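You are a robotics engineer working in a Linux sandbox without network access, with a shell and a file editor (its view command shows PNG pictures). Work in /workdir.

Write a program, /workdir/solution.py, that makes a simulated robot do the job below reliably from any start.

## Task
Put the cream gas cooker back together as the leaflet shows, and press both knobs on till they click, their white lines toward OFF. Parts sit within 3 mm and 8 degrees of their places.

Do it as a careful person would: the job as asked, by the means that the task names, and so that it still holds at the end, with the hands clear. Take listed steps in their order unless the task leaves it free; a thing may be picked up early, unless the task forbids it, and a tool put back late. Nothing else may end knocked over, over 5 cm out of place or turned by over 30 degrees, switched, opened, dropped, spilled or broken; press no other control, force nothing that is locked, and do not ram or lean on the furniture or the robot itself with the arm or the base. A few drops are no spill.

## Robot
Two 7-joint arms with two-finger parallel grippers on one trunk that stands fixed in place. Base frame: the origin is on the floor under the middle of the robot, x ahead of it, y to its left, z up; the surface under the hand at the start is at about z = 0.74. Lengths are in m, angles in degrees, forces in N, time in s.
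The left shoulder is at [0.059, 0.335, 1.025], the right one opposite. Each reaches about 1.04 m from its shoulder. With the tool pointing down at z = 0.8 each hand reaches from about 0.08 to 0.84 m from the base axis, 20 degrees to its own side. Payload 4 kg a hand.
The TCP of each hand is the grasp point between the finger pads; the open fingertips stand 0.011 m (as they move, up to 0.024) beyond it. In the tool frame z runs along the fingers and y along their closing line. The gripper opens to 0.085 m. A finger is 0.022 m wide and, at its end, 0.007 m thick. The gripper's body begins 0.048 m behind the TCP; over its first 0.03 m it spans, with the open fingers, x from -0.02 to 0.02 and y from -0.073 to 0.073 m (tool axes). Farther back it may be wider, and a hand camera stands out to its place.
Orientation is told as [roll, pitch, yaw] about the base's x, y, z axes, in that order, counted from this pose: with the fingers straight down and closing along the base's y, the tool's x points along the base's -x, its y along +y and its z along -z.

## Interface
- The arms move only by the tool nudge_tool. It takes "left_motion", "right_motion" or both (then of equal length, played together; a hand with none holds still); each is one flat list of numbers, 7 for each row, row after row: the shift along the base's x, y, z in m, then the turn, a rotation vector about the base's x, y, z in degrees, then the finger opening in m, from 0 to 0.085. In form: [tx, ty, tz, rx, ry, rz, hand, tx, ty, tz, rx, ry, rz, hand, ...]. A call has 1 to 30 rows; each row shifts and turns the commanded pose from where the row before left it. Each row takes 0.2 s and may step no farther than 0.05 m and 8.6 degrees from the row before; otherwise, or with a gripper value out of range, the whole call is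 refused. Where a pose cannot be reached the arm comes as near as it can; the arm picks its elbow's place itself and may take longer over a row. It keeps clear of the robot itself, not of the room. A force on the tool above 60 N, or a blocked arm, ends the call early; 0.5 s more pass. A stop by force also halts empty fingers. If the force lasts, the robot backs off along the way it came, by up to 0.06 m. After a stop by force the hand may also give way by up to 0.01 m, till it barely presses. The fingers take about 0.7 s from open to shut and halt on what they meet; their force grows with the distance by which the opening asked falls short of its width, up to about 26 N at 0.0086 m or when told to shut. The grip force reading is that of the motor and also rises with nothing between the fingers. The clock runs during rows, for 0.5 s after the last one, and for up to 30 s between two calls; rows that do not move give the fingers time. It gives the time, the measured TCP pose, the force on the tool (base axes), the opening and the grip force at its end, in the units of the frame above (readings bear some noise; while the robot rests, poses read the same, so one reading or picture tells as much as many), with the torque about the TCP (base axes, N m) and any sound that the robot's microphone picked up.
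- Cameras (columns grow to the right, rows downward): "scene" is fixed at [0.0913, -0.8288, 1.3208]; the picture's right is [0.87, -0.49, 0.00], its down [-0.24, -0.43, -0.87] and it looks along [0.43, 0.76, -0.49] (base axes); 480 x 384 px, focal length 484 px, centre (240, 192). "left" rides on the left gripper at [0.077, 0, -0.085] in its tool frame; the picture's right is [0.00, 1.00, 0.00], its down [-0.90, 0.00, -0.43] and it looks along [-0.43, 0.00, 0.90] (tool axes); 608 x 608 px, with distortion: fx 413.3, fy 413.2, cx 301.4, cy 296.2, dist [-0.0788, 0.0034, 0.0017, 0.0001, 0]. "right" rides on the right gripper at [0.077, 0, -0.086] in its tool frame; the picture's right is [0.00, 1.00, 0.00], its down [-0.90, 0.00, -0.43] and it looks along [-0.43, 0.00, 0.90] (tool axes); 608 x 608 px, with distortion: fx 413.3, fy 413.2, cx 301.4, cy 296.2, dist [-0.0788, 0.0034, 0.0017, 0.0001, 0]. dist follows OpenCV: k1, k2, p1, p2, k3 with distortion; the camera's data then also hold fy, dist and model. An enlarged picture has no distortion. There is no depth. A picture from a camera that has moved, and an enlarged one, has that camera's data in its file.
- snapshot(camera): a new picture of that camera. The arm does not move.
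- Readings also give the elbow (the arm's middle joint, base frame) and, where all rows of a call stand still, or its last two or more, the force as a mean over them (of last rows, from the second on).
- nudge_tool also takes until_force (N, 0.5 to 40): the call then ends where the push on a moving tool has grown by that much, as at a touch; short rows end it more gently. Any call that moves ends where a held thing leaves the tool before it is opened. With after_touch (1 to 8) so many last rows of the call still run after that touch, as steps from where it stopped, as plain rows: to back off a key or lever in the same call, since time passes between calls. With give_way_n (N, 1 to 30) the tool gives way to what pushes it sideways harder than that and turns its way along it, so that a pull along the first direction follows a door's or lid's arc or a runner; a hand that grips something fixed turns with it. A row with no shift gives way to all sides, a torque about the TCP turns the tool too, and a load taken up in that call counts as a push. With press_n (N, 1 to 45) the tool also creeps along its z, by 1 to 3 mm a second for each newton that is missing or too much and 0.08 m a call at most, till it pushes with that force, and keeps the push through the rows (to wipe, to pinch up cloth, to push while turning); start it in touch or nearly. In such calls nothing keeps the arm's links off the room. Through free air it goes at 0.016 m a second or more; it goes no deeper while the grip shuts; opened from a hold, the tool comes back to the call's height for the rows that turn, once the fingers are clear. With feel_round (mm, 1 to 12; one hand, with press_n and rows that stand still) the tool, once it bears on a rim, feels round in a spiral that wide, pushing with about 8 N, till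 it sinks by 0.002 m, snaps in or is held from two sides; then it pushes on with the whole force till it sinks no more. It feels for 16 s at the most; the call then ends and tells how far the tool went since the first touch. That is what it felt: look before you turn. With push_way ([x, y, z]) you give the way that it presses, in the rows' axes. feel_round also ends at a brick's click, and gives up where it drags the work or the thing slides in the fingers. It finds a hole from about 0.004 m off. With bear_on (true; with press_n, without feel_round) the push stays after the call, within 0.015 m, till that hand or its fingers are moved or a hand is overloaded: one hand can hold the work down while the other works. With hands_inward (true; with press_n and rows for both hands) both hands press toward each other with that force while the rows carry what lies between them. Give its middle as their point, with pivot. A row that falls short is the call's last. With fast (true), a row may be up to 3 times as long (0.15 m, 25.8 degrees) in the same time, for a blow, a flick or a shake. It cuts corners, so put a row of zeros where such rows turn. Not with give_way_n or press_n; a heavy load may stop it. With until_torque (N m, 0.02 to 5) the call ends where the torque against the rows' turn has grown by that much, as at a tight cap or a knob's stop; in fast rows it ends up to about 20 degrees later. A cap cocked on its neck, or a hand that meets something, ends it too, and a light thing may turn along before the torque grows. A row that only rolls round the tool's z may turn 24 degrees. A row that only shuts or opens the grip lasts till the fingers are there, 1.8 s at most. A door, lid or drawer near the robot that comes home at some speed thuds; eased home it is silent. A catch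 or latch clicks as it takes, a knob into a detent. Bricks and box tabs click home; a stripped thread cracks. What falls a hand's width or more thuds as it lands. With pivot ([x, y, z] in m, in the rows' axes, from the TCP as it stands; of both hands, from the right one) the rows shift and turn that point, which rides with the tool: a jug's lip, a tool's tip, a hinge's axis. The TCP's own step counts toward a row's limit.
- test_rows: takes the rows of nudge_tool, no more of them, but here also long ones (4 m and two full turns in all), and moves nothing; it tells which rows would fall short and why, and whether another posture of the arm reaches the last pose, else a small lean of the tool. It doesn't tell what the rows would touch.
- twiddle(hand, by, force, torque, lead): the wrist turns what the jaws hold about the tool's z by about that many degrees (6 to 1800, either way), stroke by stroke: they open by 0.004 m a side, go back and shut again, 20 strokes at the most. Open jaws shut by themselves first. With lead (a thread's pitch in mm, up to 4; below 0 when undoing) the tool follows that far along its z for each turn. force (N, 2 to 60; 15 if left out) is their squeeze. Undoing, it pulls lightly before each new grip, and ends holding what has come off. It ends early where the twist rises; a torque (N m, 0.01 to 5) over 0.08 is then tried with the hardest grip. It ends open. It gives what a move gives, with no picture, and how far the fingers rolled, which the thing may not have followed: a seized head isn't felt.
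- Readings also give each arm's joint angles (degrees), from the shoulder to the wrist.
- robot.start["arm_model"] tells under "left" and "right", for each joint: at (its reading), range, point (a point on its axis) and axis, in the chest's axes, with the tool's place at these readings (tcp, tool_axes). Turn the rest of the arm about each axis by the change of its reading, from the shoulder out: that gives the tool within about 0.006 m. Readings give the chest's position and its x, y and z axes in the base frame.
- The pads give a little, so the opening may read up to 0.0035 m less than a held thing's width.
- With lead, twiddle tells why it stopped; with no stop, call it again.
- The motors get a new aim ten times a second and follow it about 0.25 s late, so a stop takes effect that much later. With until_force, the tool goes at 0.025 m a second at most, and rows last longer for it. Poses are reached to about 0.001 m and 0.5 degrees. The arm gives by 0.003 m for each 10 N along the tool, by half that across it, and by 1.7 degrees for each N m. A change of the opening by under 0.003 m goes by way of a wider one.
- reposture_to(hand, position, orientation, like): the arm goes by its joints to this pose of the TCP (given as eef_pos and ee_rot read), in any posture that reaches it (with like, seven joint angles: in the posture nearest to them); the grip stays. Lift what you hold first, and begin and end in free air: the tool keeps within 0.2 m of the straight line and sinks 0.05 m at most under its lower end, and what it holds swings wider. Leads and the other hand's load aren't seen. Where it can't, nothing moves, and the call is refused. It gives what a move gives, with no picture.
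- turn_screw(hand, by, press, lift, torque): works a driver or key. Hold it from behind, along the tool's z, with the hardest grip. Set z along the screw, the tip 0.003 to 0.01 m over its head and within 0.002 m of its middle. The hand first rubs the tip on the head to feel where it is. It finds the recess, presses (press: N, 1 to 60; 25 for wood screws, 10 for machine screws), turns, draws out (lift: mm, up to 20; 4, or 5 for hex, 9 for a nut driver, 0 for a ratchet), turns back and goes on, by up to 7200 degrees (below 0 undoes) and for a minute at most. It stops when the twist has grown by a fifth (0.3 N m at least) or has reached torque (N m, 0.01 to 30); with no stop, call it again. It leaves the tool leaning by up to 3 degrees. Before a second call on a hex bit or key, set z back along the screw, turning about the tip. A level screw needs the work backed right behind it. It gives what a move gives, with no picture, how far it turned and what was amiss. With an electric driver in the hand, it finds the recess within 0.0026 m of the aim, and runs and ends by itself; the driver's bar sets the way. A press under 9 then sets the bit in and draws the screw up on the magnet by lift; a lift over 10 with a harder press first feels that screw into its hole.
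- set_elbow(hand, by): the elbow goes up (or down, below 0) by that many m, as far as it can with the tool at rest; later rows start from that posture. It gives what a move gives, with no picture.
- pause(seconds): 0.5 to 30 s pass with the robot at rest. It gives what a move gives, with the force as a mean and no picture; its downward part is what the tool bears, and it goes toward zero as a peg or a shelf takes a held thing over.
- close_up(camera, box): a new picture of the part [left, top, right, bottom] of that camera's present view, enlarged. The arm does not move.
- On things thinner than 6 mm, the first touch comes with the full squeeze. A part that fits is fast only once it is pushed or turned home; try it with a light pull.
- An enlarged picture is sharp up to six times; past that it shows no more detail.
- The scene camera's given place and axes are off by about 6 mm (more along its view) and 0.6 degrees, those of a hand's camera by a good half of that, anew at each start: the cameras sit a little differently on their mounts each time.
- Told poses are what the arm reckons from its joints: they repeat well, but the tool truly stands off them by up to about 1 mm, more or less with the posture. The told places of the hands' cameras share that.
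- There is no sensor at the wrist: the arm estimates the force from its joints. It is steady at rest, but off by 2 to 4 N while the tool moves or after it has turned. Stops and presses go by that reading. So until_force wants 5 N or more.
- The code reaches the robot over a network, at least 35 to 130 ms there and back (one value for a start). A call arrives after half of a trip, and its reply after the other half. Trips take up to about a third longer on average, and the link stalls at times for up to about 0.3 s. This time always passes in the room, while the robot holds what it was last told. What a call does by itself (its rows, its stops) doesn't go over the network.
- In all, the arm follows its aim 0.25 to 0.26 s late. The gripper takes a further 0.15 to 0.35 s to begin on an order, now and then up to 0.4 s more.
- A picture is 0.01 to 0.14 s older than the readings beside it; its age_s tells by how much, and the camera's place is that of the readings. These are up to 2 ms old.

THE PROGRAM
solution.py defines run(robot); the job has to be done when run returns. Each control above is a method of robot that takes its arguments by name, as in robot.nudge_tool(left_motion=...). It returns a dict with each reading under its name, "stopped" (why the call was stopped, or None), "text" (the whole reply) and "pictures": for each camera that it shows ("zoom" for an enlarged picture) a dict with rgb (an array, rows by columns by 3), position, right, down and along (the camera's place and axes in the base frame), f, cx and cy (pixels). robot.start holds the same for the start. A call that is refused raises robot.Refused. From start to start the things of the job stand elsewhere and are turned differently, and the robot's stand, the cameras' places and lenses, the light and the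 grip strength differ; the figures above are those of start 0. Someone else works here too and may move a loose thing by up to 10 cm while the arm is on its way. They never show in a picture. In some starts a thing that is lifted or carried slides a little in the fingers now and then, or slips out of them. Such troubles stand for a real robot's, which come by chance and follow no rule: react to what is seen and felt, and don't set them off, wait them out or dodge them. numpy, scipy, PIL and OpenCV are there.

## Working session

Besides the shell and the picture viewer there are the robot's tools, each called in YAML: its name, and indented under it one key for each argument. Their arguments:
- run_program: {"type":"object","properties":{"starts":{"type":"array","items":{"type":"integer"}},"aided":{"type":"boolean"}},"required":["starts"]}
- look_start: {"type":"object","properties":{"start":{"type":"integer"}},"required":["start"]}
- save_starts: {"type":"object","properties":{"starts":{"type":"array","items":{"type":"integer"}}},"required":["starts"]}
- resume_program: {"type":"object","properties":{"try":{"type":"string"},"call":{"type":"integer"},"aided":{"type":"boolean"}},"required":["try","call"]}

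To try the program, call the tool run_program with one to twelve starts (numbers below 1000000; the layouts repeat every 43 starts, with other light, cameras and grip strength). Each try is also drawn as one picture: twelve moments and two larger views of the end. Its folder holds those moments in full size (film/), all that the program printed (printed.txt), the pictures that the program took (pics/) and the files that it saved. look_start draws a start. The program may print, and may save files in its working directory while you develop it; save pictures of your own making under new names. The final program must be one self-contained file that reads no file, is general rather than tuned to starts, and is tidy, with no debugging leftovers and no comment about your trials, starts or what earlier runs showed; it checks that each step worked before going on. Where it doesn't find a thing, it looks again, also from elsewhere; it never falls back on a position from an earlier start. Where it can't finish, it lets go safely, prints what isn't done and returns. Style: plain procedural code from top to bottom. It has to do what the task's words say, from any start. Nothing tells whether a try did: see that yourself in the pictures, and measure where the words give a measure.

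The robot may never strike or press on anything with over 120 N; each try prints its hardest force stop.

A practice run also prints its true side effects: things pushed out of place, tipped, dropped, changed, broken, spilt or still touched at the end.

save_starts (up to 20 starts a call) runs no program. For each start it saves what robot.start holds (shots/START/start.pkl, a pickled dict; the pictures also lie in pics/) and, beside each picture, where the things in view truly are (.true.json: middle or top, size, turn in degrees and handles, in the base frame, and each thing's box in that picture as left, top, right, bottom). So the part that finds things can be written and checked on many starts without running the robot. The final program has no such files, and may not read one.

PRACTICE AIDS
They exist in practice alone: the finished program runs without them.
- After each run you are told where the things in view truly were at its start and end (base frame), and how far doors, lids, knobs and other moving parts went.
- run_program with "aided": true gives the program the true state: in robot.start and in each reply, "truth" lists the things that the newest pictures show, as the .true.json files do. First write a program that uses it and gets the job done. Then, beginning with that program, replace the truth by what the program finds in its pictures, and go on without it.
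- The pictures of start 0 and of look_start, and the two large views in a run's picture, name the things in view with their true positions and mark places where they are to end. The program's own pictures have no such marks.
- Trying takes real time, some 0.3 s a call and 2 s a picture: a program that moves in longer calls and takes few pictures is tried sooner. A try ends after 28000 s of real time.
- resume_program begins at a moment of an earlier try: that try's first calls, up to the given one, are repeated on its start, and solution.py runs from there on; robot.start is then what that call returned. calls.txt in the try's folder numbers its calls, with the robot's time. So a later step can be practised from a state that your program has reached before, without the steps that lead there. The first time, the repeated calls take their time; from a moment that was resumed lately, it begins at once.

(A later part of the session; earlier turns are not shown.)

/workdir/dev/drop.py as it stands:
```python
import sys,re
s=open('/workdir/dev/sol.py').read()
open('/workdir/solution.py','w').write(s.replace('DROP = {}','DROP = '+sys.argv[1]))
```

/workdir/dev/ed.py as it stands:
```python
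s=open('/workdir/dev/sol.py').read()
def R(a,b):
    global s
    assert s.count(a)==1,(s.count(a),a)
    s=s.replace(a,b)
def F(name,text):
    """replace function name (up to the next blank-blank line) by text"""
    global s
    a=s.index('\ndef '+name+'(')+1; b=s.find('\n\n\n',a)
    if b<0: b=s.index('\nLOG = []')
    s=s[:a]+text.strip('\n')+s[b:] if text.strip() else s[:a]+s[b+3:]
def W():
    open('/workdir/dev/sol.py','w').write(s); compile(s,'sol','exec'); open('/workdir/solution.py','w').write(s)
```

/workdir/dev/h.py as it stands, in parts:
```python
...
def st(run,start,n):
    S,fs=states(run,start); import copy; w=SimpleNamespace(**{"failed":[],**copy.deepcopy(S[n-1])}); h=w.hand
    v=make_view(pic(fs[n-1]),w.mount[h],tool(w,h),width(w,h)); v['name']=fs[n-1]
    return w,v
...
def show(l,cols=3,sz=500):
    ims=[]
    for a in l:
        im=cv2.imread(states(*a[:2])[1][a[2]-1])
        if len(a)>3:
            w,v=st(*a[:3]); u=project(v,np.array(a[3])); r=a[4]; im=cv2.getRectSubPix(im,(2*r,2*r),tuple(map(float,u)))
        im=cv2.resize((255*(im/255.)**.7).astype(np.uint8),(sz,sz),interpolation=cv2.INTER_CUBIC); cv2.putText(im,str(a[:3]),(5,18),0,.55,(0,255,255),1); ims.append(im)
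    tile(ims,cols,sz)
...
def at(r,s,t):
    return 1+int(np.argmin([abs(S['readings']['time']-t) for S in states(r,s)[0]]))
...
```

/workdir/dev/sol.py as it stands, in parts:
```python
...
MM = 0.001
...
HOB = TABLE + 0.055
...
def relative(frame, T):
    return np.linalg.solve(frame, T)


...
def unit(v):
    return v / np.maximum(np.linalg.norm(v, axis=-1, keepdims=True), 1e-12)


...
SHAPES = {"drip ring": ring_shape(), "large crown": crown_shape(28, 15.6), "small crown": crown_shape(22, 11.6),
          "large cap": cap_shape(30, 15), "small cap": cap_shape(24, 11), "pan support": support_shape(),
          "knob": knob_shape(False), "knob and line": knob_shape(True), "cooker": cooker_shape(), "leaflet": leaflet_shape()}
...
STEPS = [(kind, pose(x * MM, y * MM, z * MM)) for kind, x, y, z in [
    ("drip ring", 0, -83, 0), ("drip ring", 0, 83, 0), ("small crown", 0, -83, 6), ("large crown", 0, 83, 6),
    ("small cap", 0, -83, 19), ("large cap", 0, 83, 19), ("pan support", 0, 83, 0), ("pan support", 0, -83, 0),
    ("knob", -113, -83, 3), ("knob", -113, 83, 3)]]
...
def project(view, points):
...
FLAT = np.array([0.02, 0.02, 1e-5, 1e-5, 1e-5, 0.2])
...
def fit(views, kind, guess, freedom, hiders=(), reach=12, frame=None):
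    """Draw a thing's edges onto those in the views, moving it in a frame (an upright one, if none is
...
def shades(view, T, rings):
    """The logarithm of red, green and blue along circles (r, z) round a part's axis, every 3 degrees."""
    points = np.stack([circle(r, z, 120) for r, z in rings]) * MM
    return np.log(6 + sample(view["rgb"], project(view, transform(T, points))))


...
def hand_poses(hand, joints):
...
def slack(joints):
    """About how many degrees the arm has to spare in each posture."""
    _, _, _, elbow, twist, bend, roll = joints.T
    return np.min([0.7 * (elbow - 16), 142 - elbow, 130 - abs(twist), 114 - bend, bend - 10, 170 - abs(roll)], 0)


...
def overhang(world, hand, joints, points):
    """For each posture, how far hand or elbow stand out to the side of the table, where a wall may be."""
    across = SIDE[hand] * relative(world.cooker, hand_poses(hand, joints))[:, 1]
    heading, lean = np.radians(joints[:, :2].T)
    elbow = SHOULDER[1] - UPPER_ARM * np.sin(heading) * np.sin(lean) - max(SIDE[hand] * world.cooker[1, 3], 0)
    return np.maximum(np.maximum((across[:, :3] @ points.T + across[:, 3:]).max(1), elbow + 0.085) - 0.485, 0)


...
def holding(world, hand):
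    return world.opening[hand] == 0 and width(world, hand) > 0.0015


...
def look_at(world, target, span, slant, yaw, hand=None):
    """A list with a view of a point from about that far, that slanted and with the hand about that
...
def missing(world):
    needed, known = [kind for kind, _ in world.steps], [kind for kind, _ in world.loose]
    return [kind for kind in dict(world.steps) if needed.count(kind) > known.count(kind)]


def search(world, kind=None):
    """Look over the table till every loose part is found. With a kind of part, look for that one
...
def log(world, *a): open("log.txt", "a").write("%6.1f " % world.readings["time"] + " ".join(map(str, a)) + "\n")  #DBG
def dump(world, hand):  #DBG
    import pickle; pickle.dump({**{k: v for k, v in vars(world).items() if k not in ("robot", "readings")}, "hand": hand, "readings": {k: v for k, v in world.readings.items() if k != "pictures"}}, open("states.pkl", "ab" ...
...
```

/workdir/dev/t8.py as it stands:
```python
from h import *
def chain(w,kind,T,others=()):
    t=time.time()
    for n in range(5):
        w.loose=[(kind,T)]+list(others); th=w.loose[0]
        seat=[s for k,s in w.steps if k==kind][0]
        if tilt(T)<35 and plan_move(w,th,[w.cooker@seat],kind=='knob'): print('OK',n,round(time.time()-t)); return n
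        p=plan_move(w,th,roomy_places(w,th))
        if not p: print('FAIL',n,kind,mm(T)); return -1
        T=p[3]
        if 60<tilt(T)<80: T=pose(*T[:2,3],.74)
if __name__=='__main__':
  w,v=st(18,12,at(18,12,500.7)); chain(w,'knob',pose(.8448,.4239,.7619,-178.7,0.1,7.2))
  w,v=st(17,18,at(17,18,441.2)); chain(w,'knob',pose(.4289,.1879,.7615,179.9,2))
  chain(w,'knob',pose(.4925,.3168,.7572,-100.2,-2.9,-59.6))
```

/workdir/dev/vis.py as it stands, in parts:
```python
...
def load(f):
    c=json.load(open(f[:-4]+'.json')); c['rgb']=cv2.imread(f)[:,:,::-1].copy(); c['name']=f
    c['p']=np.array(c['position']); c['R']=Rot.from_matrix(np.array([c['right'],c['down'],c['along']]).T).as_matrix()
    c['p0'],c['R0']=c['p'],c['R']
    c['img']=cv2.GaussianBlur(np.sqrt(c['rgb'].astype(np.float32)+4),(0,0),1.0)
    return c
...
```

```bash
cd /workdir/dev; cat > e.py <<'E'
from ed import *
R('(4.5 + cost / 2, turned','(5.5 + cost / 2, turned')
R('np.arange(len(ends)) // len(starts) / 10','np.arange(len(ends)) // len(starts) / 7')
R('def search(world, kind=None):','def search(world, kind=None, span=0.41, yaw=90):')
R('look_at(world, target, 0.41, 0, 90)','look_at(world, target, span, 0, yaw)')
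R('''def fit_part(world, kind, seat):
    """One go at bringing a part to its seat. Tells whether it sits there."""
    if kind in missing(world):
        search(world, kind)
    things = [thing for thing in world.loose if thing[0] == kind]
    if not things:
        return False
    thing = max(things, key=lambda thing: (thing[1][2, 3] > HOB - 0.01, thing[1][1, 3] * seat[1, 3]))
''','''def next_part(world, kind, seat):
    """The loose part for a seat: one that lies on the cooker, else the one on the seat's side.
    None if it isn't found from any side."""
    for span, yaw in ((0.41, 90), (0.34, 30), (0.34, 150)):
        search(world, kind, span, yaw)
        things = [thing for thing in world.loose if thing[0] == kind]
        if things:
            return max(things, key=lambda thing: (thing[1][2, 3] > HOB - 0.01, thing[1][1, 3] * seat[1, 3]))
    return None


def fit_part(world, thing, seat):
    """One go at bringing a loose part to its seat. Tells whether it sits there."""
    kind = thing[0]
''')
R('''def run(robot):''','''def complete_step(world, kind, seat):
    """Fill a seat, in several goes if need be. Tells whether it is filled."""
    for _ in range(14):
        thing = next_part(world, kind, seat)
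        if thing is None:
            return False
        if fit_part(world, thing, seat):
            world.fixed.append((kind, world.cooker @ seat))
            return True
    return False


def run(robot):''')
R('''        for kind, seat in STEPS:
            if not any(fit_part(world, kind, seat) for _ in range(12)):
                break
            world.fixed.append((kind, world.cooker @ seat))
            world.steps.pop(0)
''','''        while world.steps and complete_step(world, *world.steps[0]):
            world.steps.pop(0)
''')
W()
E
python3 e.py; sed -i 's/for n in range(5)/for n in range(7)/' t8.py; (python3 t9.py 3 > o1.txt & python3 t9.py 4 > o2.txt; wait); grep -hv '^OK' o1.txt o2.txt
```

```text
<class 'dict'> [0, 1] [[1.   0.   0.   0.54]
 [0.   1.   0.   0.  ]
 [0.   0.   1.   0.8 ]
 [0.   0.   0.   1.  ]]
FAIL 0 knob [ 818.4 -465.4  757.4  180.    82.   -17.6]
   layout 24 [690.   0.] [ 818.4 -465.4  757.4  180.    82.   -17.6]
[3, 3, 3, 1, 2, 3, 1, 3, 3, 2, 2, 2, 3, 1, 2, 1, 2, 3, 2, 3, 1, 3, 1, 3, 1, 2, 2, 2, 3, 3, 1, 3, 1, 3, 1, 3, 2, 1, 1, 1, 3, 3, 3, 1, 1, 1, 1, 1, 1, 2, 3, 1, 3, 1, 2, 2, -1, 1, 1, 3, 3, 1, 1, 1, 1, 1, 2, 2]
<class 'dict'> [0, 1] [[1.   0.   0.   0.54]
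 [0.   1.   0.   0.  ]
 [0.   0.   1.   0.8 ]
 [0.   0.   0.   1.  ]]
[3, 1, 3, 1, 1, 2, 3, 1, 3, 2, 1, 3, 3, 1, 1, 1, 3, 1, 3, 1, 1, 2, 2, 3, 3, 2, 2, 2, 3, 1, 1, 2, 2, 3, 1, 1, 3, 2, 1, 2, 2, 2, 3, 1, 3, 3, 2, 3, 2, 2, 1, 1, 1, 3, 3, 1, 3, 2, 1, 1, 1, 3, 1, 2, 1, 2, 3, 1, 3, 1]
```

run_program:
  starts: [12,25,26,27,28,29,30,31,32,33]

```text
start 12: the program ran to its end; ended at 841 s after 379 calls; force stops 0; side effects: none; picture: runs/020_start12/film.png
truly, at the start (base frame, m): steel drip ring middle [0.552, 0.24, 0.749], turned -67.0 degrees; large brass burner crown middle [0.576, -0.417, 0.75], turned 176.0 degrees; large black burner cap middle [0.633, 0.442, 0.748], turned -106.0 degrees; iron pan support middle [0.759, 0.257, 0.765], turned -106.0 degrees; steel drip ring middle [0.536, -0.245, 0.749], turned -118.0 degrees; small brass burner crown middle [0.549, 0.382, 0.75], turned 157.0 degrees; small black burner cap middle [0.676, -0.418, 0.748], turned 171.0 degrees; iron pan support middle [0.726, -0.264, 0.765], turned -23.0 degrees; green cooker knob middle [0.815, 0.4, 0.751], turned 0.0 degrees; green cooker knob middle [0.763, -0.436, 0.751], turned 40.0 degrees
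truly, at the end (base frame, m): steel drip ring middle [0.69, 0.082, 0.804], turned -84.0 degrees; large brass burner crown middle [0.69, 0.082, 0.811], turned -95.0 degrees; large black burner cap middle [0.69, 0.082, 0.822], turned -132.0 degrees; iron pan support middle [0.69, 0.083, 0.82], turned -180.0 degrees; steel drip ring middle [0.69, -0.083, 0.804], turned 161.0 degrees; small brass burner crown middle [0.69, -0.083, 0.811], turned 148.0 degrees; small black burner cap middle [0.69, -0.083, 0.822], turned -159.0 degrees; iron pan support middle [0.69, -0.083, 0.82], turned 0.0 degrees; green cooker knob middle [0.577, -0.083, 0.809], turned -90.0 degrees; green cooker knob middle [0.031, -0.181, 0.062], turned -131.0 degrees
Not done: left knob

start 25: the program ran to its end; ended at 438 s after 217 calls; force stops 0; side effects: none; picture: runs/020_start25/film.png
truly, at the start (base frame, m): steel drip ring middle [0.441, 0.266, 0.749], turned 172.0 degrees; large brass burner crown middle [0.656, -0.424, 0.75], turned 158.0 degrees; large black burner cap middle [0.47, 0.443, 0.748], turned -17.0 degrees; iron pan support middle [0.632, 0.307, 0.765], turned -96.0 degrees; steel drip ring middle [0.368, -0.257, 0.749], turned -92.0 degrees; small brass burner crown middle [0.331, 0.089, 0.75], turned -92.0 degrees; small black burner cap middle [0.405, -0.408, 0.748], turned -127.0 degrees; iron pan support middle [0.594, -0.259, 0.765], turned -74.0 degrees; green cooker knob middle [0.339, 0.35, 0.751], turned -73.0 degrees; green cooker knob middle [0.498, -0.414, 0.751], turned 111.0 degrees
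truly, at the end (base frame, m): steel drip ring middle [0.54, 0.083, 0.804], turned 146.0 degrees; large brass burner crown middle [0.54, 0.083, 0.811], turned -155.0 degrees; large black burner cap middle [0.54, 0.083, 0.822], turned -57.0 degrees; iron pan support middle [0.54, 0.083, 0.82], turned -90.0 degrees; steel drip ring middle [0.54, -0.082, 0.804], turned -76.0 degrees; small brass burner crown middle [0.541, -0.083, 0.811], turned 178.0 degrees; small black burner cap middle [0.541, -0.082, 0.822], turned -88.0 degrees; iron pan support middle [0.539, -0.084, 0.82], turned -90.0 degrees; green cooker knob middle [0.427, 0.083, 0.809], turned -90.0 degrees; green cooker knob middle [0.427, -0.083, 0.809], turned -90.0 degrees

start 26: the program ran to its end; ended at 640 s after 301 calls; force stops 0; side effects: none; picture: runs/020_start26/film.png
truly, at the start (base frame, m): steel drip ring middle [0.546, 0.248, 0.749], turned 165.0 degrees; large brass burner crown middle [0.527, -0.411, 0.75], turned 148.0 degrees; large black burner cap middle [0.584, 0.443, 0.748], turned 22.0 degrees; iron pan support middle [0.729, 0.263, 0.765], turned -69.0 degrees; steel drip ring middle [0.497, -0.267, 0.749], turned 173.0 degrees; small brass burner crown middle [0.447, 0.408, 0.75], turned -50.0 degrees; small black burner cap middle [0.818, -0.323, 0.748], turned -108.0 degrees; iron pan support middle [0.678, -0.262, 0.765], turned -78.0 degrees; green cooker knob middle [0.782, 0.397, 0.751], turned -21.0 degrees; green cooker knob middle [0.445, -0.404, 0.751], turned -178.0 degrees
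truly, at the end (base frame, m): steel drip ring middle [0.64, 0.083, 0.804], turned -137.0 degrees; large brass burner crown middle [0.641, 0.083, 0.811], turned 101.0 degrees; large black burner cap middle [0.64, 0.083, 0.822], turned 3.0 degrees; iron pan support middle [0.64, 0.083, 0.82], turned -90.0 degrees; steel drip ring middle [0.64, -0.083, 0.804], turned 109.0 degrees; small brass burner crown middle [0.64, -0.083, 0.811], turned -148.0 degrees; small black burner cap middle [0.64, -0.083, 0.822], turned -9.0 degrees; iron pan support middle [0.64, -0.082, 0.82], turned -90.0 degrees; green cooker knob middle [0.527, 0.083, 0.809], turned -90.0 degrees; green cooker knob middle [0.527, -0.083, 0.809], turned -90.0 degrees

start 27: the program ran to its end; ended at 406 s after 205 calls; force stops 0; side effects: none; picture: runs/020_start27/film.png
truly, at the start (base frame, m): steel drip ring middle [0.52, 0.228, 0.749], turned 136.0 degrees; large brass burner crown middle [0.498, -0.391, 0.75], turned -21.0 degrees; large black burner cap middle [0.631, 0.422, 0.748], turned -83.0 degrees; iron pan support middle [0.72, 0.267, 0.765], turned -94.0 degrees; steel drip ring middle [0.518, -0.27, 0.749], turned -91.0 degrees; small brass burner crown middle [0.494, 0.365, 0.75], turned 83.0 degrees; small black burner cap middle [0.735, -0.208, 0.748], turned -158.0 degrees; iron pan support middle [0.707, -0.361, 0.765], turned 15.0 degrees; green cooker knob middle [0.737, 0.414, 0.751], turned -53.0 degrees; green cooker knob middle [0.484, -0.467, 0.751], turned -85.0 degrees
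truly, at the end (base frame, m): steel drip ring middle [0.641, 0.083, 0.804], turned -165.0 degrees; large brass burner crown middle [0.64, 0.083, 0.811], turned -53.0 degrees; large black burner cap middle [0.64, 0.082, 0.822], turned -110.0 degrees; iron pan support middle [0.64, 0.083, 0.82], turned -90.0 degrees; steel drip ring middle [0.64, -0.082, 0.804], turned -145.0 degrees; small brass burner crown middle [0.64, -0.083, 0.811], turned 114.0 degrees; small black burner cap middle [0.64, -0.083, 0.822], turned -148.0 degrees; iron pan support middle [0.64, -0.083, 0.82], turned 90.0 degrees; green cooker knob middle [0.527, 0.083, 0.809], turned -90.0 degrees; green cooker knob middle [0.527, -0.083, 0.809], turned -91.0 degrees

start 28: the program ran to its end; ended at 642 s after 310 calls; force stops 0; side effects: none; picture: runs/020_start28/film.png
truly, at the start (base frame, m): steel drip ring middle [0.474, 0.288, 0.749], turned -147.0 degrees; large brass burner crown middle [0.408, -0.083, 0.75], turned 152.0 degrees; large black burner cap middle [0.522, 0.445, 0.748], turned 31.0 degrees; iron pan support middle [0.686, 0.342, 0.765], turned 82.0 degrees; steel drip ring middle [0.454, -0.235, 0.749], turned -41.0 degrees; small brass burner crown middle [0.434, 0.464, 0.75], turned 47.0 degrees; small black burner cap middle [0.739, -0.116, 0.748], turned 41.0 degrees; iron pan support middle [0.637, -0.266, 0.765], turned -94.0 degrees; green cooker knob middle [0.677, 0.478, 0.751], turned 43.0 degrees; green cooker knob middle [0.455, -0.386, 0.751], turned -162.0 degrees
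truly, at the end (base frame, m): steel drip ring middle [0.59, 0.132, 0.804], turned -168.0 degrees; large brass burner crown middle [0.591, 0.133, 0.811], turned -136.0 degrees; large black burner cap middle [0.591, 0.133, 0.822], turned 2.0 degrees; iron pan support middle [0.59, 0.132, 0.82], turned 90.0 degrees; steel drip ring middle [0.59, -0.032, 0.804], turned -77.0 degrees; small brass burner crown middle [0.59, -0.033, 0.811], turned 2.0 degrees; small black burner cap middle [0.591, -0.033, 0.822], turned 121.0 degrees; iron pan support middle [0.59, -0.033, 0.82], turned -90.0 degrees; green cooker knob middle [0.477, 0.133, 0.809], turned -90.0 degrees; green cooker knob middle [0.477, -0.033, 0.809], turned -90.0 degrees

start 29: the program ran to its end; ended at 419 s after 210 calls; force stops 0; side effects: none; picture: runs/020_start29/film.png
truly, at the start (base frame, m): steel drip ring middle [0.408, 0.312, 0.749], turned 174.0 degrees; large brass burner crown middle [0.397, -0.362, 0.75], turned -28.0 degrees; large black burner cap middle [0.521, 0.459, 0.748], turned 89.0 degrees; iron pan support middle [0.607, 0.312, 0.765], turned -112.0 degrees; steel drip ring middle [0.407, -0.215, 0.749], turned -123.0 degrees; small brass burner crown middle [0.633, 0.464, 0.75], turned 42.0 degrees; small black burner cap middle [0.572, -0.364, 0.748], turned 56.0 degrees; iron pan support middle [0.62, -0.211, 0.765], turned -77.0 degrees; green cooker knob middle [0.38, 0.444, 0.751], turned 76.0 degrees; green cooker knob middle [0.762, -0.298, 0.751], turned -105.0 degrees; cooker leaflet middle [0.843, 0.164, 0.873], turned -90.0 degrees
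truly, at the end (base frame, m): steel drip ring middle [0.54, 0.133, 0.804], turned 155.0 degrees; large brass burner crown middle [0.54, 0.133, 0.811], turned 17.0 degrees; large black burner cap middle [0.54, 0.132, 0.822], turned 56.0 degrees; iron pan support middle [0.54, 0.132, 0.82], turned -90.0 degrees; steel drip ring middle [0.54, -0.032, 0.804], turned -111.0 degrees; small brass burner crown middle [0.54, -0.033, 0.811], turned -8.0 degrees; small black burner cap middle [0.54, -0.032, 0.822], turned 87.0 degrees; iron pan support middle [0.539, -0.033, 0.82], turned -90.0 degrees; green cooker knob middle [0.427, 0.133, 0.809], turned -90.0 degrees; green cooker knob middle [0.427, -0.033, 0.809], turned -90.0 degrees

start 30: the program ran to its end; ended at 495 s after 229 calls; force stops 0; side effects: none; picture: runs/020_start30/film.png
truly, at the start (base frame, m): steel drip ring middle [0.402, 0.267, 0.749], turned -180.0 degrees; large brass burner crown middle [0.563, -0.395, 0.75], turned 99.0 degrees; large black burner cap middle [0.392, 0.412, 0.748], turned 26.0 degrees; iron pan support middle [0.571, 0.303, 0.765], turned -102.0 degrees; steel drip ring middle [0.418, -0.333, 0.749], turned 82.0 degrees; small brass burner crown middle [0.54, 0.438, 0.75], turned 162.0 degrees; small black burner cap middle [0.685, -0.409, 0.748], turned -57.0 degrees; iron pan support middle [0.614, -0.266, 0.765], turned -97.0 degrees; green cooker knob middle [0.649, 0.071, 0.751], turned -30.0 degrees; green cooker knob middle [0.652, -0.12, 0.751], turned 120.0 degrees
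truly, at the end (base frame, m): steel drip ring middle [0.54, 0.082, 0.804], turned 111.0 degrees; large brass burner crown middle [0.54, 0.083, 0.811], turned 144.0 degrees; large black burner cap middle [0.54, 0.082, 0.822], turned -17.0 degrees; iron pan support middle [0.539, 0.083, 0.82], turned -90.0 degrees; iron pan support middle [0.54, -0.083, 0.82], turned -90.0 degrees; green cooker knob middle [0.427, 0.083, 0.809], turned -89.0 degrees; green cooker knob middle [0.427, -0.083, 0.809], turned -89.0 degrees

start 31: the program ran to its end; ended at 417 s after 198 calls; force stops 0; side effects: none; picture: runs/020_start31/film.png
truly, at the start (base frame, m): steel drip ring middle [0.521, 0.302, 0.749], turned 180.0 degrees; large brass burner crown middle [0.589, -0.435, 0.75], turned 2.0 degrees; large black burner cap middle [0.582, 0.416, 0.748], turned -108.0 degrees; iron pan support middle [0.723, 0.281, 0.765], turned -85.0 degrees; steel drip ring middle [0.475, -0.283, 0.749], turned 101.0 degrees; small brass burner crown middle [0.475, 0.462, 0.75], turned -142.0 degrees; small black burner cap middle [0.472, -0.407, 0.748], turned 53.0 degrees; iron pan support middle [0.655, -0.257, 0.765], turned 13.0 degrees; green cooker knob middle [0.736, 0.407, 0.751], turned 156.0 degrees; green cooker knob middle [0.797, -0.389, 0.751], turned 91.0 degrees
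truly, at the end (base frame, m): steel drip ring middle [0.641, 0.082, 0.804], turned -123.0 degrees; large brass burner crown middle [0.64, 0.082, 0.811], turned 99.0 degrees; large black burner cap middle [0.64, 0.082, 0.822], turned -137.0 degrees; iron pan support middle [0.641, 0.082, 0.82], turned -90.0 degrees; steel drip ring middle [0.641, -0.083, 0.804], turned 65.0 degrees; small brass burner crown middle [0.64, -0.083, 0.811], turned 148.0 degrees; small black burner cap middle [0.64, -0.083, 0.822], turned 83.0 degrees; iron pan support middle [0.64, -0.084, 0.82], turned 0.0 degrees; green cooker knob middle [0.527, 0.083, 0.809], turned -90.0 degrees; green cooker knob middle [0.527, -0.083, 0.809], turned -90.0 degrees

start 32: the program ran to its end; ended at 400 s after 199 calls; force stops 0; side effects: none; picture: runs/020_start32/film.png
truly, at the start (base frame, m): steel drip ring middle [0.387, 0.3, 0.749], turned -37.0 degrees; large brass burner crown middle [0.374, -0.448, 0.75], turned -164.0 degrees; large black burner cap middle [0.482, 0.434, 0.748], turned -158.0 degrees; iron pan support middle [0.579, 0.3, 0.765], turned -88.0 degrees; steel drip ring middle [0.386, -0.27, 0.749], turned 29.0 degrees; small brass burner crown middle [0.367, 0.421, 0.75], turned -177.0 degrees; small black burner cap middle [0.619, -0.415, 0.748], turned 64.0 degrees; iron pan support middle [0.572, -0.271, 0.765], turned -8.0 degrees; green cooker knob middle [0.655, 0.445, 0.751], turned 64.0 degrees; green cooker knob middle [0.486, -0.442, 0.751], turned -164.0 degrees
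truly, at the end (base frame, m): steel drip ring middle [0.541, 0.082, 0.804], turned -62.0 degrees; large brass burner crown middle [0.54, 0.083, 0.811], turned -103.0 degrees; large black burner cap middle [0.54, 0.082, 0.822], turned 172.0 degrees; iron pan support middle [0.541, 0.083, 0.82], turned -90.0 degrees; steel drip ring middle [0.54, -0.082, 0.804], turned 57.0 degrees; small brass burner crown middle [0.54, -0.083, 0.811], turned 76.0 degrees; small black burner cap middle [0.54, -0.083, 0.822], turned 105.0 degrees; iron pan support middle [0.54, -0.083, 0.82], turned 0.0 degrees; green cooker knob middle [0.427, 0.083, 0.809], turned -91.0 degrees; green cooker knob middle [0.427, -0.083, 0.809], turned -90.0 degrees

start 33: the program ran to its end; ended at 415 s after 210 calls; force stops 0; side effects: none; picture: runs/020_start33/film.png
truly, at the start (base frame, m): steel drip ring middle [0.524, 0.312, 0.749], turned 77.0 degrees; large brass burner crown middle [0.461, -0.342, 0.75], turned 2.0 degrees; large black burner cap middle [0.528, 0.458, 0.748], turned -58.0 degrees; iron pan support middle [0.7, 0.294, 0.765], turned -89.0 degrees; steel drip ring middle [0.496, -0.202, 0.749], turned -2.0 degrees; small brass burner crown middle [0.4, 0.418, 0.75], turned -107.0 degrees; small black burner cap middle [0.581, -0.342, 0.748], turned -147.0 degrees; iron pan support middle [0.679, -0.2, 0.765], turned 15.0 degrees; green cooker knob middle [0.398, 0.482, 0.751], turned 166.0 degrees; green cooker knob middle [0.739, -0.38, 0.751], turned -131.0 degrees
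truly, at the end (base frame, m): steel drip ring middle [0.59, 0.132, 0.804], turned 44.0 degrees; large brass burner crown middle [0.59, 0.133, 0.811], turned -16.0 degrees; large black burner cap middle [0.59, 0.132, 0.822], turned -98.0 degrees; iron pan support middle [0.59, 0.132, 0.82], turned -90.0 degrees; steel drip ring middle [0.59, -0.033, 0.804], turned -43.0 degrees; small brass burner crown middle [0.59, -0.033, 0.811], turned -139.0 degrees; small black burner cap middle [0.59, -0.033, 0.822], turned -116.0 degrees; iron pan support middle [0.59, -0.033, 0.82], turned 0.0 degrees; green cooker knob middle [0.477, 0.133, 0.809], turned -90.0 degrees; green cooker knob middle [0.477, -0.033, 0.809], turned -91.0 degrees
```

```bash
cd /workdir/dev; python3 sm.py 20 20 | uniq | sed 's/; the commanded pose is now the measured one//' | cut -c1-170
```

```text
== 020_start33 plans 11 pics 51 search 3 
 120   HELD drip ring [0.7 0.1 -5.1 -1.8 -0.5 -0.4] 0.72 0.64
 277.2   | stopped in row 7 (left hand): the held thing left the tool [699.1 333.0 916.4 0 12.1 90.8]
 282.3   NEW pan support [702.9 304.9 740 0 0 0.2]
== 020_start12 plans 11 pics 118 search 71 Not done: left knob;
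 126.9   | stopped (left hand): the held thing left the tool [610 230.2 894.4 10 -0.3 79.9]
 126.9   at left [700.3 140 895.2 10 0 169.9] J [ 9 48 -1 60  1 80 89] FAILED [610 230.2 894.4 10 -0.3 79.9]
 132.4   NEW drip ring [619.9 240.8 740 0 0 0]
 224.8   HELD large crown [0.7 -0.3 -8.0 -0.1 -0.7 0] 0.84 0.86
 385.4   | heard: thud, thud
 385.4   | stopped (right hand): the held thing left the tool [541.3 -179.7 908.6 0 -6.7 -162.8]
 385.4   at right [579.9 -84.5 897.3 0 -12.0 159.9] J [17 38  0 78  0 70  0] FAILED [541.3 -179.7 908.6 0 -6.7 -162.8]
 436.7 !! stray knob [380.4 42.5 767.7 -163.4 89.1 -101.5] 91 0.25 11.6
 522.9   PRESS [573.1 -79.8 828.2 0.1 22.0 140.5] [-4.0, 1.6, 3.5] ['snap']
== 020_start32 plans 11 pics 49 search 2 
 200.1   NEW pan support [629.5 -326.2 740 0 0 -3.2]
 290.6   GONE pan support [629.5 -326.2 740 0 0 -3.2]
 290.6   GONE pan support [572.0 -270.8 740 0 0 -8.3]
 290.6   NEW pan support [630.4 -315.4 740 0 0 -3.1]
== 020_start30 plans 11 pics 58 search 10 
 167.8   HELD drip ring [1.8 -0.9 -3.7 -1.2 0 0.6] 0.75 0.65
 238.2   HELD large crown [0 0.8 -3.6 0.1 -0.1 -0.1] 0.91 0.86
 267.0   | stopped in row 7 (right hand): the held thing left the tool [684.4 -410.1 893.9 0.3 0.2 -99.9]
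 272.8   NEW small cap [642.0 -398.1 740 0 0 -0.3]
== 020_start28 plans 16 pics 79 search 16 
 194.3   | stopped in row 7 (left hand): the held thing left the tool [434.9 466.0 864.4 -0.7 0 104.6]
 202.3   NEW small crown [436.7 466.1 740 0 0 -2.7]
 419.3   NEW knob [569.2 -243.2 740 0 0 -177.2]
 432.5   GONE knob [569.2 -243.2 740 0 0 -177.2]
 446.9 !! stray knob [579.9 -244.9 753.6 86.1 19.2 -94.6] 86 0.94 -2.4
 453.7 !! stray knob [579.5 -245.0 754.8 86.6 14.9 -92.7] 87 0.94 -1.2
 453.7 PLAN knob [579.5 -245.0 754.8 86.6 14.9 -92.7] 5.41 False right [569.4 -247.4 770.7 -3.3 10 -92.4] [572.0 -329.3 771.6 0 0 -160]
 480.6   | heard: thud
 480.6   | stopped (right hand): the held thing left the tool [572.3 -321.0 899.6 -0.1 1.2 -152.4]
 480.6   at right [572.0 -329.3 899.5 0 0 -160] J [ 0 34  0 86  0 57 27] FAILED [572.3 -321.0 899.6 -0.1 1.2 -152.4]
 488.0   NEW knob [567.0 -338.2 740 0 0 52.6]
 506.6   | heard: thud
 506.6   | stopped (right hand): the held thing left the tool [551.0 -192.0 894.7 -0.2 -0.2 -121.2]
 506.6   at right [478.2 -32.6 894.6 0 0 -149.8] J [15 35  0 86  0 58 43] FAILED [551.0 -192.0 894.7 -0.2 -0.2 -121.2]
 517.1 !! stray knob [481.2 -169.8 755.7 137.0 88.4 99.5] 91 0.82 -0.5
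 523.5 !! stray knob [481.3 -170.2 754.9 89.8 61.7 52.6] 90 0.83 -1.1
 523.5 PLAN knob [481.3 -170.2 754.9 89.8 61.7 52.6] 1.76 False right [504.7 -188.0 764.6 0 51.9 -37.3] [563.4 -224.5 769.4 0 -38.0 -30]
 573.2   NEW knob [571.6 -229.7 740 0 0 -0.6]
 599.4   PRESS [478.0 -32.8 825.5 -0.3 0.2 -27.6] [-1.4, 0.1, 3.3] ['snap']
== 020_start26 plans 15 pics 77 search 12 
 282.1   GONE large cap [583.6 442.9 740 0 0 1.1]
 282.1   NEW large cap [640.6 422.9 740 0 0 0.6]
 420.2   | heard: thud
 420.2   | stopped (left hand): the held thing left the tool [609.5 207.1 980.9 -0.3 -11.7 26.0]
 420.2   at left [593.5 200.2 983.1 0.2 -11.5 23.9] J [ 15  31  -1  77   9  62 133] FAILED [609.5 207.1 980.9 -0.3 -11.7 26.0]
 430.7 !! stray knob [819.5 125.3 760.9 -179.4 -1.0 7.9] 179 0.84 -1.3
 440 !! stray knob [819.7 125.0 760.9 -177.5 -0.3 5.4] 177 0.88 -1.7
 440 PLAN knob [819.7 125.0 760.9 -177.5 -0.3 5.4] 4.57 False left [813.8 129.7 769.0 2.2 -28.3 -42.2] [559.4 360.6 763.8 0 60 -90]
 468.9   | heard: thud
 487.9 !! stray knob [791.6 218.5 739.9 129.8 86.2 -111.8] 92 0.32 -16.5
 492.9 !! stray knob [763.9 230.9 752.4 11.3 75.1 8.7] 75 0.79 -3.1
 500.5 !! stray knob [783.9 230.2 756.6 149.9 78.5 -31.6] 100 0.88 -1.9
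 500.5 PLAN knob [783.9 230.2 756.6 149.9 78.5 -31.6] 5.7 False left [770.4 230.4 770 0 10 179.0] [639.4 339.6 771.6 0 0 -130]
 546.2 !! stray knob [648.1 349.6 752.6 88.2 22.2 -42.0] 88 0.9 -3.4
 553.2 !! stray knob [647.5 348.8 754.5 89.8 25.9 -40.7] 90 0.85 -1.4
 553.2 PLAN knob [647.5 348.8 754.5 89.8 25.9 -40.7] 1.72 False left [628.4 326.5 764.2 0 51.8 -130.6] [594.6 331.3 769.4 0 -38.0 60]
 575.1 !! refused it found no way there; nothing moved [594.6 331.3 897.0 0 -38.0 60]
 604.9   NEW knob [599.4 341.2 740 0 0 123.7]
== 020_start27 plans 12 pics 52 search 3 
 374.5   GONE knob [737.8 412.8 740 0 0 36.6]
 374.5   NEW knob [716.7 414.7 740 0 0 39.1]
 377.5   GONE knob [716.7 414.7 740 0 0 39.1]
 377.5   NEW knob [665.7 419.3 740 0 0 42.5]
== 020_start25 plans 11 pics 55 search 5 
 153.8   GONE small crown [331.4 90.4 740 0 0 1.1]
 153.8   NEW small crown [334.2 171.1 740 0 0 -1.0]
 166.9   GONE small crown [334.2 171.1 740 0 0 -1.0]
 166.9   NEW small crown [332.7 175.9 740 0 0 -0.2]
 259.4   SEATED? small cap [0.6 0.6 -0.3 0 0 -1.2] 0.3 1.0
 267.1 !! stray small cap [541.4 -81.9 812.3 -0.6 -0.9 -0.6] 1 0.98 -0.8
 274.7 !! stray small cap [541.1 -81.6 812.7 -0.2 0.2 -1.0] 0 0.96 -0.7
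== 020_start29 plans 11 pics 51 search 3 
  75.5   | stopped in row 7 (right hand): the held thing left the tool [462.6 -204.1 887.7 -10.1 -0.2 -77.3]
  81.8   NEW drip ring [404.8 -217.4 740 0 0 0]
 366.2   HELD knob [0 -0.2 2.9 0.4 -0.6 -0.4] 0.95 0.77
== 020_start31 plans 10 pics 48 search 2 
```

```bash
cd /workdir/runs; awk '$1>375 && $1<435' 020_start28/log.txt | cut -c1-170; echo; awk '$1>439 && $1<482' 020_start26/log.txt | cut -c1-170; echo; awk '$1>360 && $1<390' 020_start12/log.txt | cut -c1-170; cd ../dev; cat > t10.py <<'E'
from h import *
n=at(20,25,259.4)
show([(20,25,n,(.541,-.082,.83),130),(20,28,at(20,28,419.3)),(20,28,at(20,28,419.3),(.569,-.243,.75),40)],3,330)
E
python3 t10.py
```

```text
 376.9   pic 49 right 0.0236
 376.9     loc pan support [639.1 -267.1 740.0 0.0 -0.0 -4.1] 0.88 0.9 True
 382.8   GRIP pan support [0.2 -0.1 0.6 0.1 0.2 0.3] 0.006 35.1 [-0.8, 1.2, -1.1]
 386.8   at right [591.3 -70.4 932.4 0.0 12.0 -89.8] J [ 19  40  -1  70 -11  65  74]
 386.8   pic 50 right 0.006
 386.8   HELD pan support [0.5 1.0 -0.5 0.0 0.2 0.4] 0.95 0.77
 386.8   HOB [0.7 -1.3 -0.5 0.1 0.0 0.1] 0.94 0.26
 394.4   DOWN [0.3 -0.0 -0.1 0.1 -0.0 -0.0] [-0.6, 0.0, -0.9] False []
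 397.6   pic 51 right 0.024
 397.6   HOB [0.8 -1.1 -0.2 0.0 -0.0 0.1] 0.87 0.2
 397.6   SEATED? pan support [0.4 0.1 -0.4 0.0 -0.0 -0.0] 0.81 0.83
 397.6 PLAN knob [458.4 -386.8 740.0 0.0 -0.0 -71.7] 0.46 True right [458.4 -385.4 768.4 0.0 -5.0 -91.7] [476.9 -32.1 826.4 0.0 -5.0 -19.8]
 402.2   at right [458.4 -385.4 892.0 0.0 -5.0 -91.7] J [ -2  23   2 108   5  47  89]
 402.2   pic 52 right 0.05
 402.2     loc knob [457.0 -386.6 740.0 0.0 -0.0 -72.3] 0.98 1.0 True
 406.2   pic 53 right 0.05
 406.2     loc knob [457.1 -386.5 740.0 0.0 -0.0 -71.7] 0.95 1.0 True
 411.5   GRIP knob [-0.2 0.5 -0.0 -0.1 -0.4 0.4] 0.0316 36.1 [0.6, 0.8, -0.6]
 415.3 SEARCH ['knob']
 419.3   at right [457.0 -334.4 1051.8 -0.0 -8.0 -90.0] J [ 4 12 -1 91  8 76 82]
 419.3   pic 54 right 0.0848
 419.3     loc knob [569.2 -243.2 740.0 -0.0 -0.0 -177.2] 0.65 1.0 True
 419.3   NEW knob [569.2 -243.2 740.0 -0.0 -0.0 -177.2]
 419.3 PLAN knob [569.2 -243.2 740.0 -0.0 -0.0 -177.2] 0.44 True right [569.2 -243.2 767.6 -0.0 -0.0 152.8] [478.2 -32.6 825.6 0.0 -0.0 -29.8]
 428.5   at right [569.2 -243.2 892.0 -0.0 -0.0 152.8] J [  9  36   0  85   0  58 -36]
 428.5   pic 55 right 0.05
 432.5   pic 56 right 0.05
 432.5   GONE knob [569.2 -243.2 740.0 -0.0 -0.0 -177.2]
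 432.5 SEARCH ['knob']

 440.0   at left [762.0 125.4 906.8 -0.0 12.0 180.0] J [ 18  58   0  38   3  72 -18]
 440.0   pic 56 left 0.0853
 440.0 !! stray knob [819.7 125.0 760.9 -177.5 -0.3 5.4] 177 0.88 -1.7
 440.0 PLAN knob [819.7 125.0 760.9 -177.5 -0.3 5.4] 4.57 False left [813.8 129.7 769.0 2.2 -28.3 -42.2] [559.4 360.6 763.8 0.0 60.0 -90.0]
 450.5   at left [813.8 129.7 892.0 2.2 -28.3 -42.2] J [  10   55    2   52  -19   48 -137]
 450.5   pic 57 left 0.0499
 450.5     loc knob [819.6 124.5 760.9 -177.5 -0.3 6.7] 0.82 1.0 True
 454.3   pic 58 left 0.0499
 459.5   GRIP knob [0.6 0.0 1.0 -0.1 -0.0 -0.1] 0.0316 35.7 [1.8, 0.1, 0.7]
 463.3   at left [713.3 129.8 978.4 2.1 -28.2 -42.3] J [  12   37    2   73  -19   45 -138]
 467.4   at left [459.4 360.6 970.7 0.0 60.0 -90.0] J [  32   37    2  100   47   84 -144]
 468.9   | heard: thud
 468.9   at left [559.4 360.6 890.7 0.0 60.0 -90.0] J [  24   53   -1   83   52   84 -142]
 470.5 SEARCH ['knob']

 362.5   pic 43 right 0.0239
 362.5   HOB [-0.0 -0.6 0.4 -0.0 0.1 -0.3] 0.84 0.2
 362.5   SEATED? pan support [-0.2 0.3 -0.0 0.0 0.0 0.1] 0.84 0.82
 362.5 PLAN knob [762.5 -437.4 740.0 0.0 0.0 129.5] 0.79 True right [761.4 -434.3 769.3 0.0 -12.0 -70.5] [579.9 -84.5 827.3 0.0 -12.0 159.9]
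 367.1   at right [761.4 -434.3 892.0 0.0 -12.0 -70.5] J [ -3  61   0  35  10  79 112]
 367.1   pic 44 right 0.05
 367.1     loc knob [762.5 -436.9 740.0 -0.0 0.0 129.4] 0.89 1.0 True
 371.0   pic 45 right 0.05
 371.0     loc knob [762.7 -436.6 740.0 -0.0 0.0 129.2] 0.9 1.0 True
 376.0   GRIP knob [-0.5 0.5 1.0 -0.2 -0.4 -0.0] 0.0315 34.0 [0.4, 0.8, 0.8]
 382.9   at right [495.3 -241.1 911.5 -0.0 -3.0 -134.8] J [12 27  0 96  1 58 31]
 385.4   | heard: thud, thud
 385.4   | stopped (right hand): the held thing left the tool; the commanded pose is now the measured one [541.3 -179.7 908.6 0.0 -6.7 -162.8]
 385.4   at right [579.9 -84.5 897.3 0.0 -12.0 159.9] J [17 38  0 78  0 70  0] FAILED [541.3 -179.7 908.6 0.0 -6.7 -162.8]
 387.1 SEARCH ['knob']
```

View /workdir/dev/t.png

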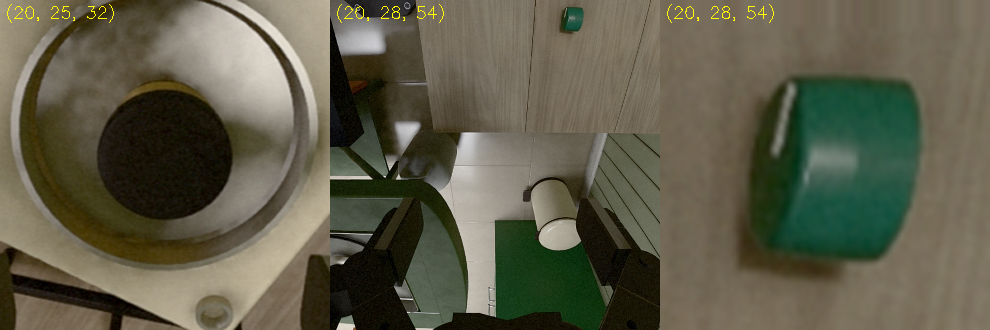

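```bash
cd /workdir/dev; cat > t10.py <<'E'
from h import *
D=[]
for d in sorted(glob.glob('/workdir/runs/01[6-9]_*')+glob.glob('/workdir/runs/020_*')):
    r,s=int(d.split('/')[-1][:3]),int(d.split('start')[1]); n=0; seen=set()
    for l in open(d+'/log.txt'):
        if '  pic' in l: n+=1
        m=re.search(r'SEATED\? (\w+ cap) \[(.*?)\] (\S+) (\S+)',l)
        if m:
            w,v=st(r,s,n); k=m.group(1); T=fit([v],k,w.cooker@dict(STEPS)[k],FLAT*(1,1,40,1,1,1),[],6)[0]
            u=project(v,T[:3,3]); x0,y0=np.maximum(np.int32(u)-130,0)
            vv=dict(pose=v['pose'],dist=v['dist'],focal=v['focal'],centre=v['centre']-(x0,y0),rgb=v['rgb'][y0:y0+260,x0:x0+260].copy())
            D.append((r,s,n,m.group(1),T,vv))
pickle.dump(D,open(f'D2.pkl','wb')); print(len(D))
E
python3 t10.py; cat > t11.py <<'E'
from h import *
D=sum([pickle.load(open(f'D{i}.pkl','rb')) for i in range(3)],[])
R=[]
for r,s,n,kind,T,v in D:
    form=SHAPES[kind]; eye=relative(T,v['pose'])[:3,3]
    if abs(unit(eye)[2])<.5: continue
    light = shades(v, T, [(form["spigot"] / MM + x, 22.5 * (eye[2] > 0)) for x in range(-8, 6)])
    light = light[..., :2].reshape(14, 12, -1).mean(2)
    e = abs(light[2:-2] - (light[:-4] + light[4:]) / 2)
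    old=np.median(e[3:].max(0))-1.5*e[0].mean()
    light = shades(v, T, [(form["spigot"] / MM + x, 22.5 * (eye[2] > 0)) for x in np.arange(-6, 7,.5)])
    light = cv2.blur(np.float32(light[..., :2].reshape(26, 10, -1).mean(2)),(1,3))
    e = (light[:-12] + light[12:]) / 2-light[6:-6]
    R.append((np.median(e.max(0)),old,(r,s,n)))
R.sort(key=lambda r:r[0])
print(len(R)); print(' '.join('%d/%d'%(a*1000,b*1000) for a,b,_ in R[-70:]))
print([(round(a,3),round(b,3),c) for a,b,c in R[:-70] if b>.04])
E
python3 t11.py
```

```text
70
409
65/-28 65/-17 65/-5 65/6 65/0 65/-23 65/19 65/25 67/51 68/0 68/-30 68/-12 69/5 69/6 69/-28 70/-22 71/-2 75/2 76/5 77/39 79/29 80/24 80/24 82/15 85/-38 86/0 86/14 90/-6 130/40 148/85 152/106 189/59 190/137 195/82 198/116 211/114 216/123 233/136 260/184 267/186 269/127 275/207 276/242 278/132 279/233 284/187 284/164 291/243 294/245 296/207 297/233 301/256 304/255 305/223 307/246 308/199 309/215 311/225 312/258 313/216 315/246 316/233 328/253 330/246 333/228 338/238 349/275 361/237 411/341 445/404
[(np.float32(0.065), np.float32(0.043), (19, 25, 44))]
```

```bash
cd /workdir/dev; cat > e.py <<'E'
from ed import *
R('''        light = shades(view, T, [(form["spigot"] / MM + r, 22.5 * (eye[2] > 0)) for r in range(-8, 6)])
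        light = light[..., :2].reshape(14, 12, -1).mean(2)
        edge = abs(light[2:-2] - (light[:-4] + light[4:]) / 2)
        return (np.median(edge[3:].max(0)) > 0.05 + 1.5 * edge[0].mean()) == (eye[2] > 0)
''','''        light = shades(view, T, [(form["spigot"] / MM + r, 22.5 * (eye[2] > 0)) for r in np.arange(-6, 7, 0.5)])
        light = cv2.blur(light[..., :2].reshape(len(light), 10, -1).mean(2), (1, 3))
        shadow = (light[:-12] + light[12:]) / 2 - light[6:-6]
        return (np.median(shadow.max(0)) > 0.11) == (eye[2] > 0)
''')
R('''    """Stops on a free way to the goal, for an arm that goes from each to the next by its joints."""''',
'''    """Stops on a free way to the goal, for an arm that goes from each to the next by its joints.
    A load stays well over the table."""''')
R('''        poses = hand_poses(hand, joints)
        return (len(poses) / 30 + max(5 - slack(corners[1:]).min(), 0) + overhang(world, hand, joints, points).max() / 0.005
''','''        poses = hand_poses(hand, joints)
        near_edge = np.maximum(world.cooker[0, 3] - 0.12 - poses[:, 0, 3], 0).sum() * holding(world, hand)
        return (len(poses) / 30 + 3 * near_edge + max(5 - slack(corners[1:]).min(), 0)
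                + overhang(world, hand, joints, points).max() / 0.005
''')
R('rng.normal(0, 0.004, 2).tolist(); r = rng.normal(0, 1.2, 3)','rng.normal(0, 0.002, 2).tolist(); r = rng.normal(0, 0.8, 3)')
W()
E
python3 e.py; python3 drop.py '{"ring":0.4,"crown":.4,"cap":.4,"support":.4,"knob":.5,"where":[0.5,0.5,1]}'
```

```text
(no output)
```

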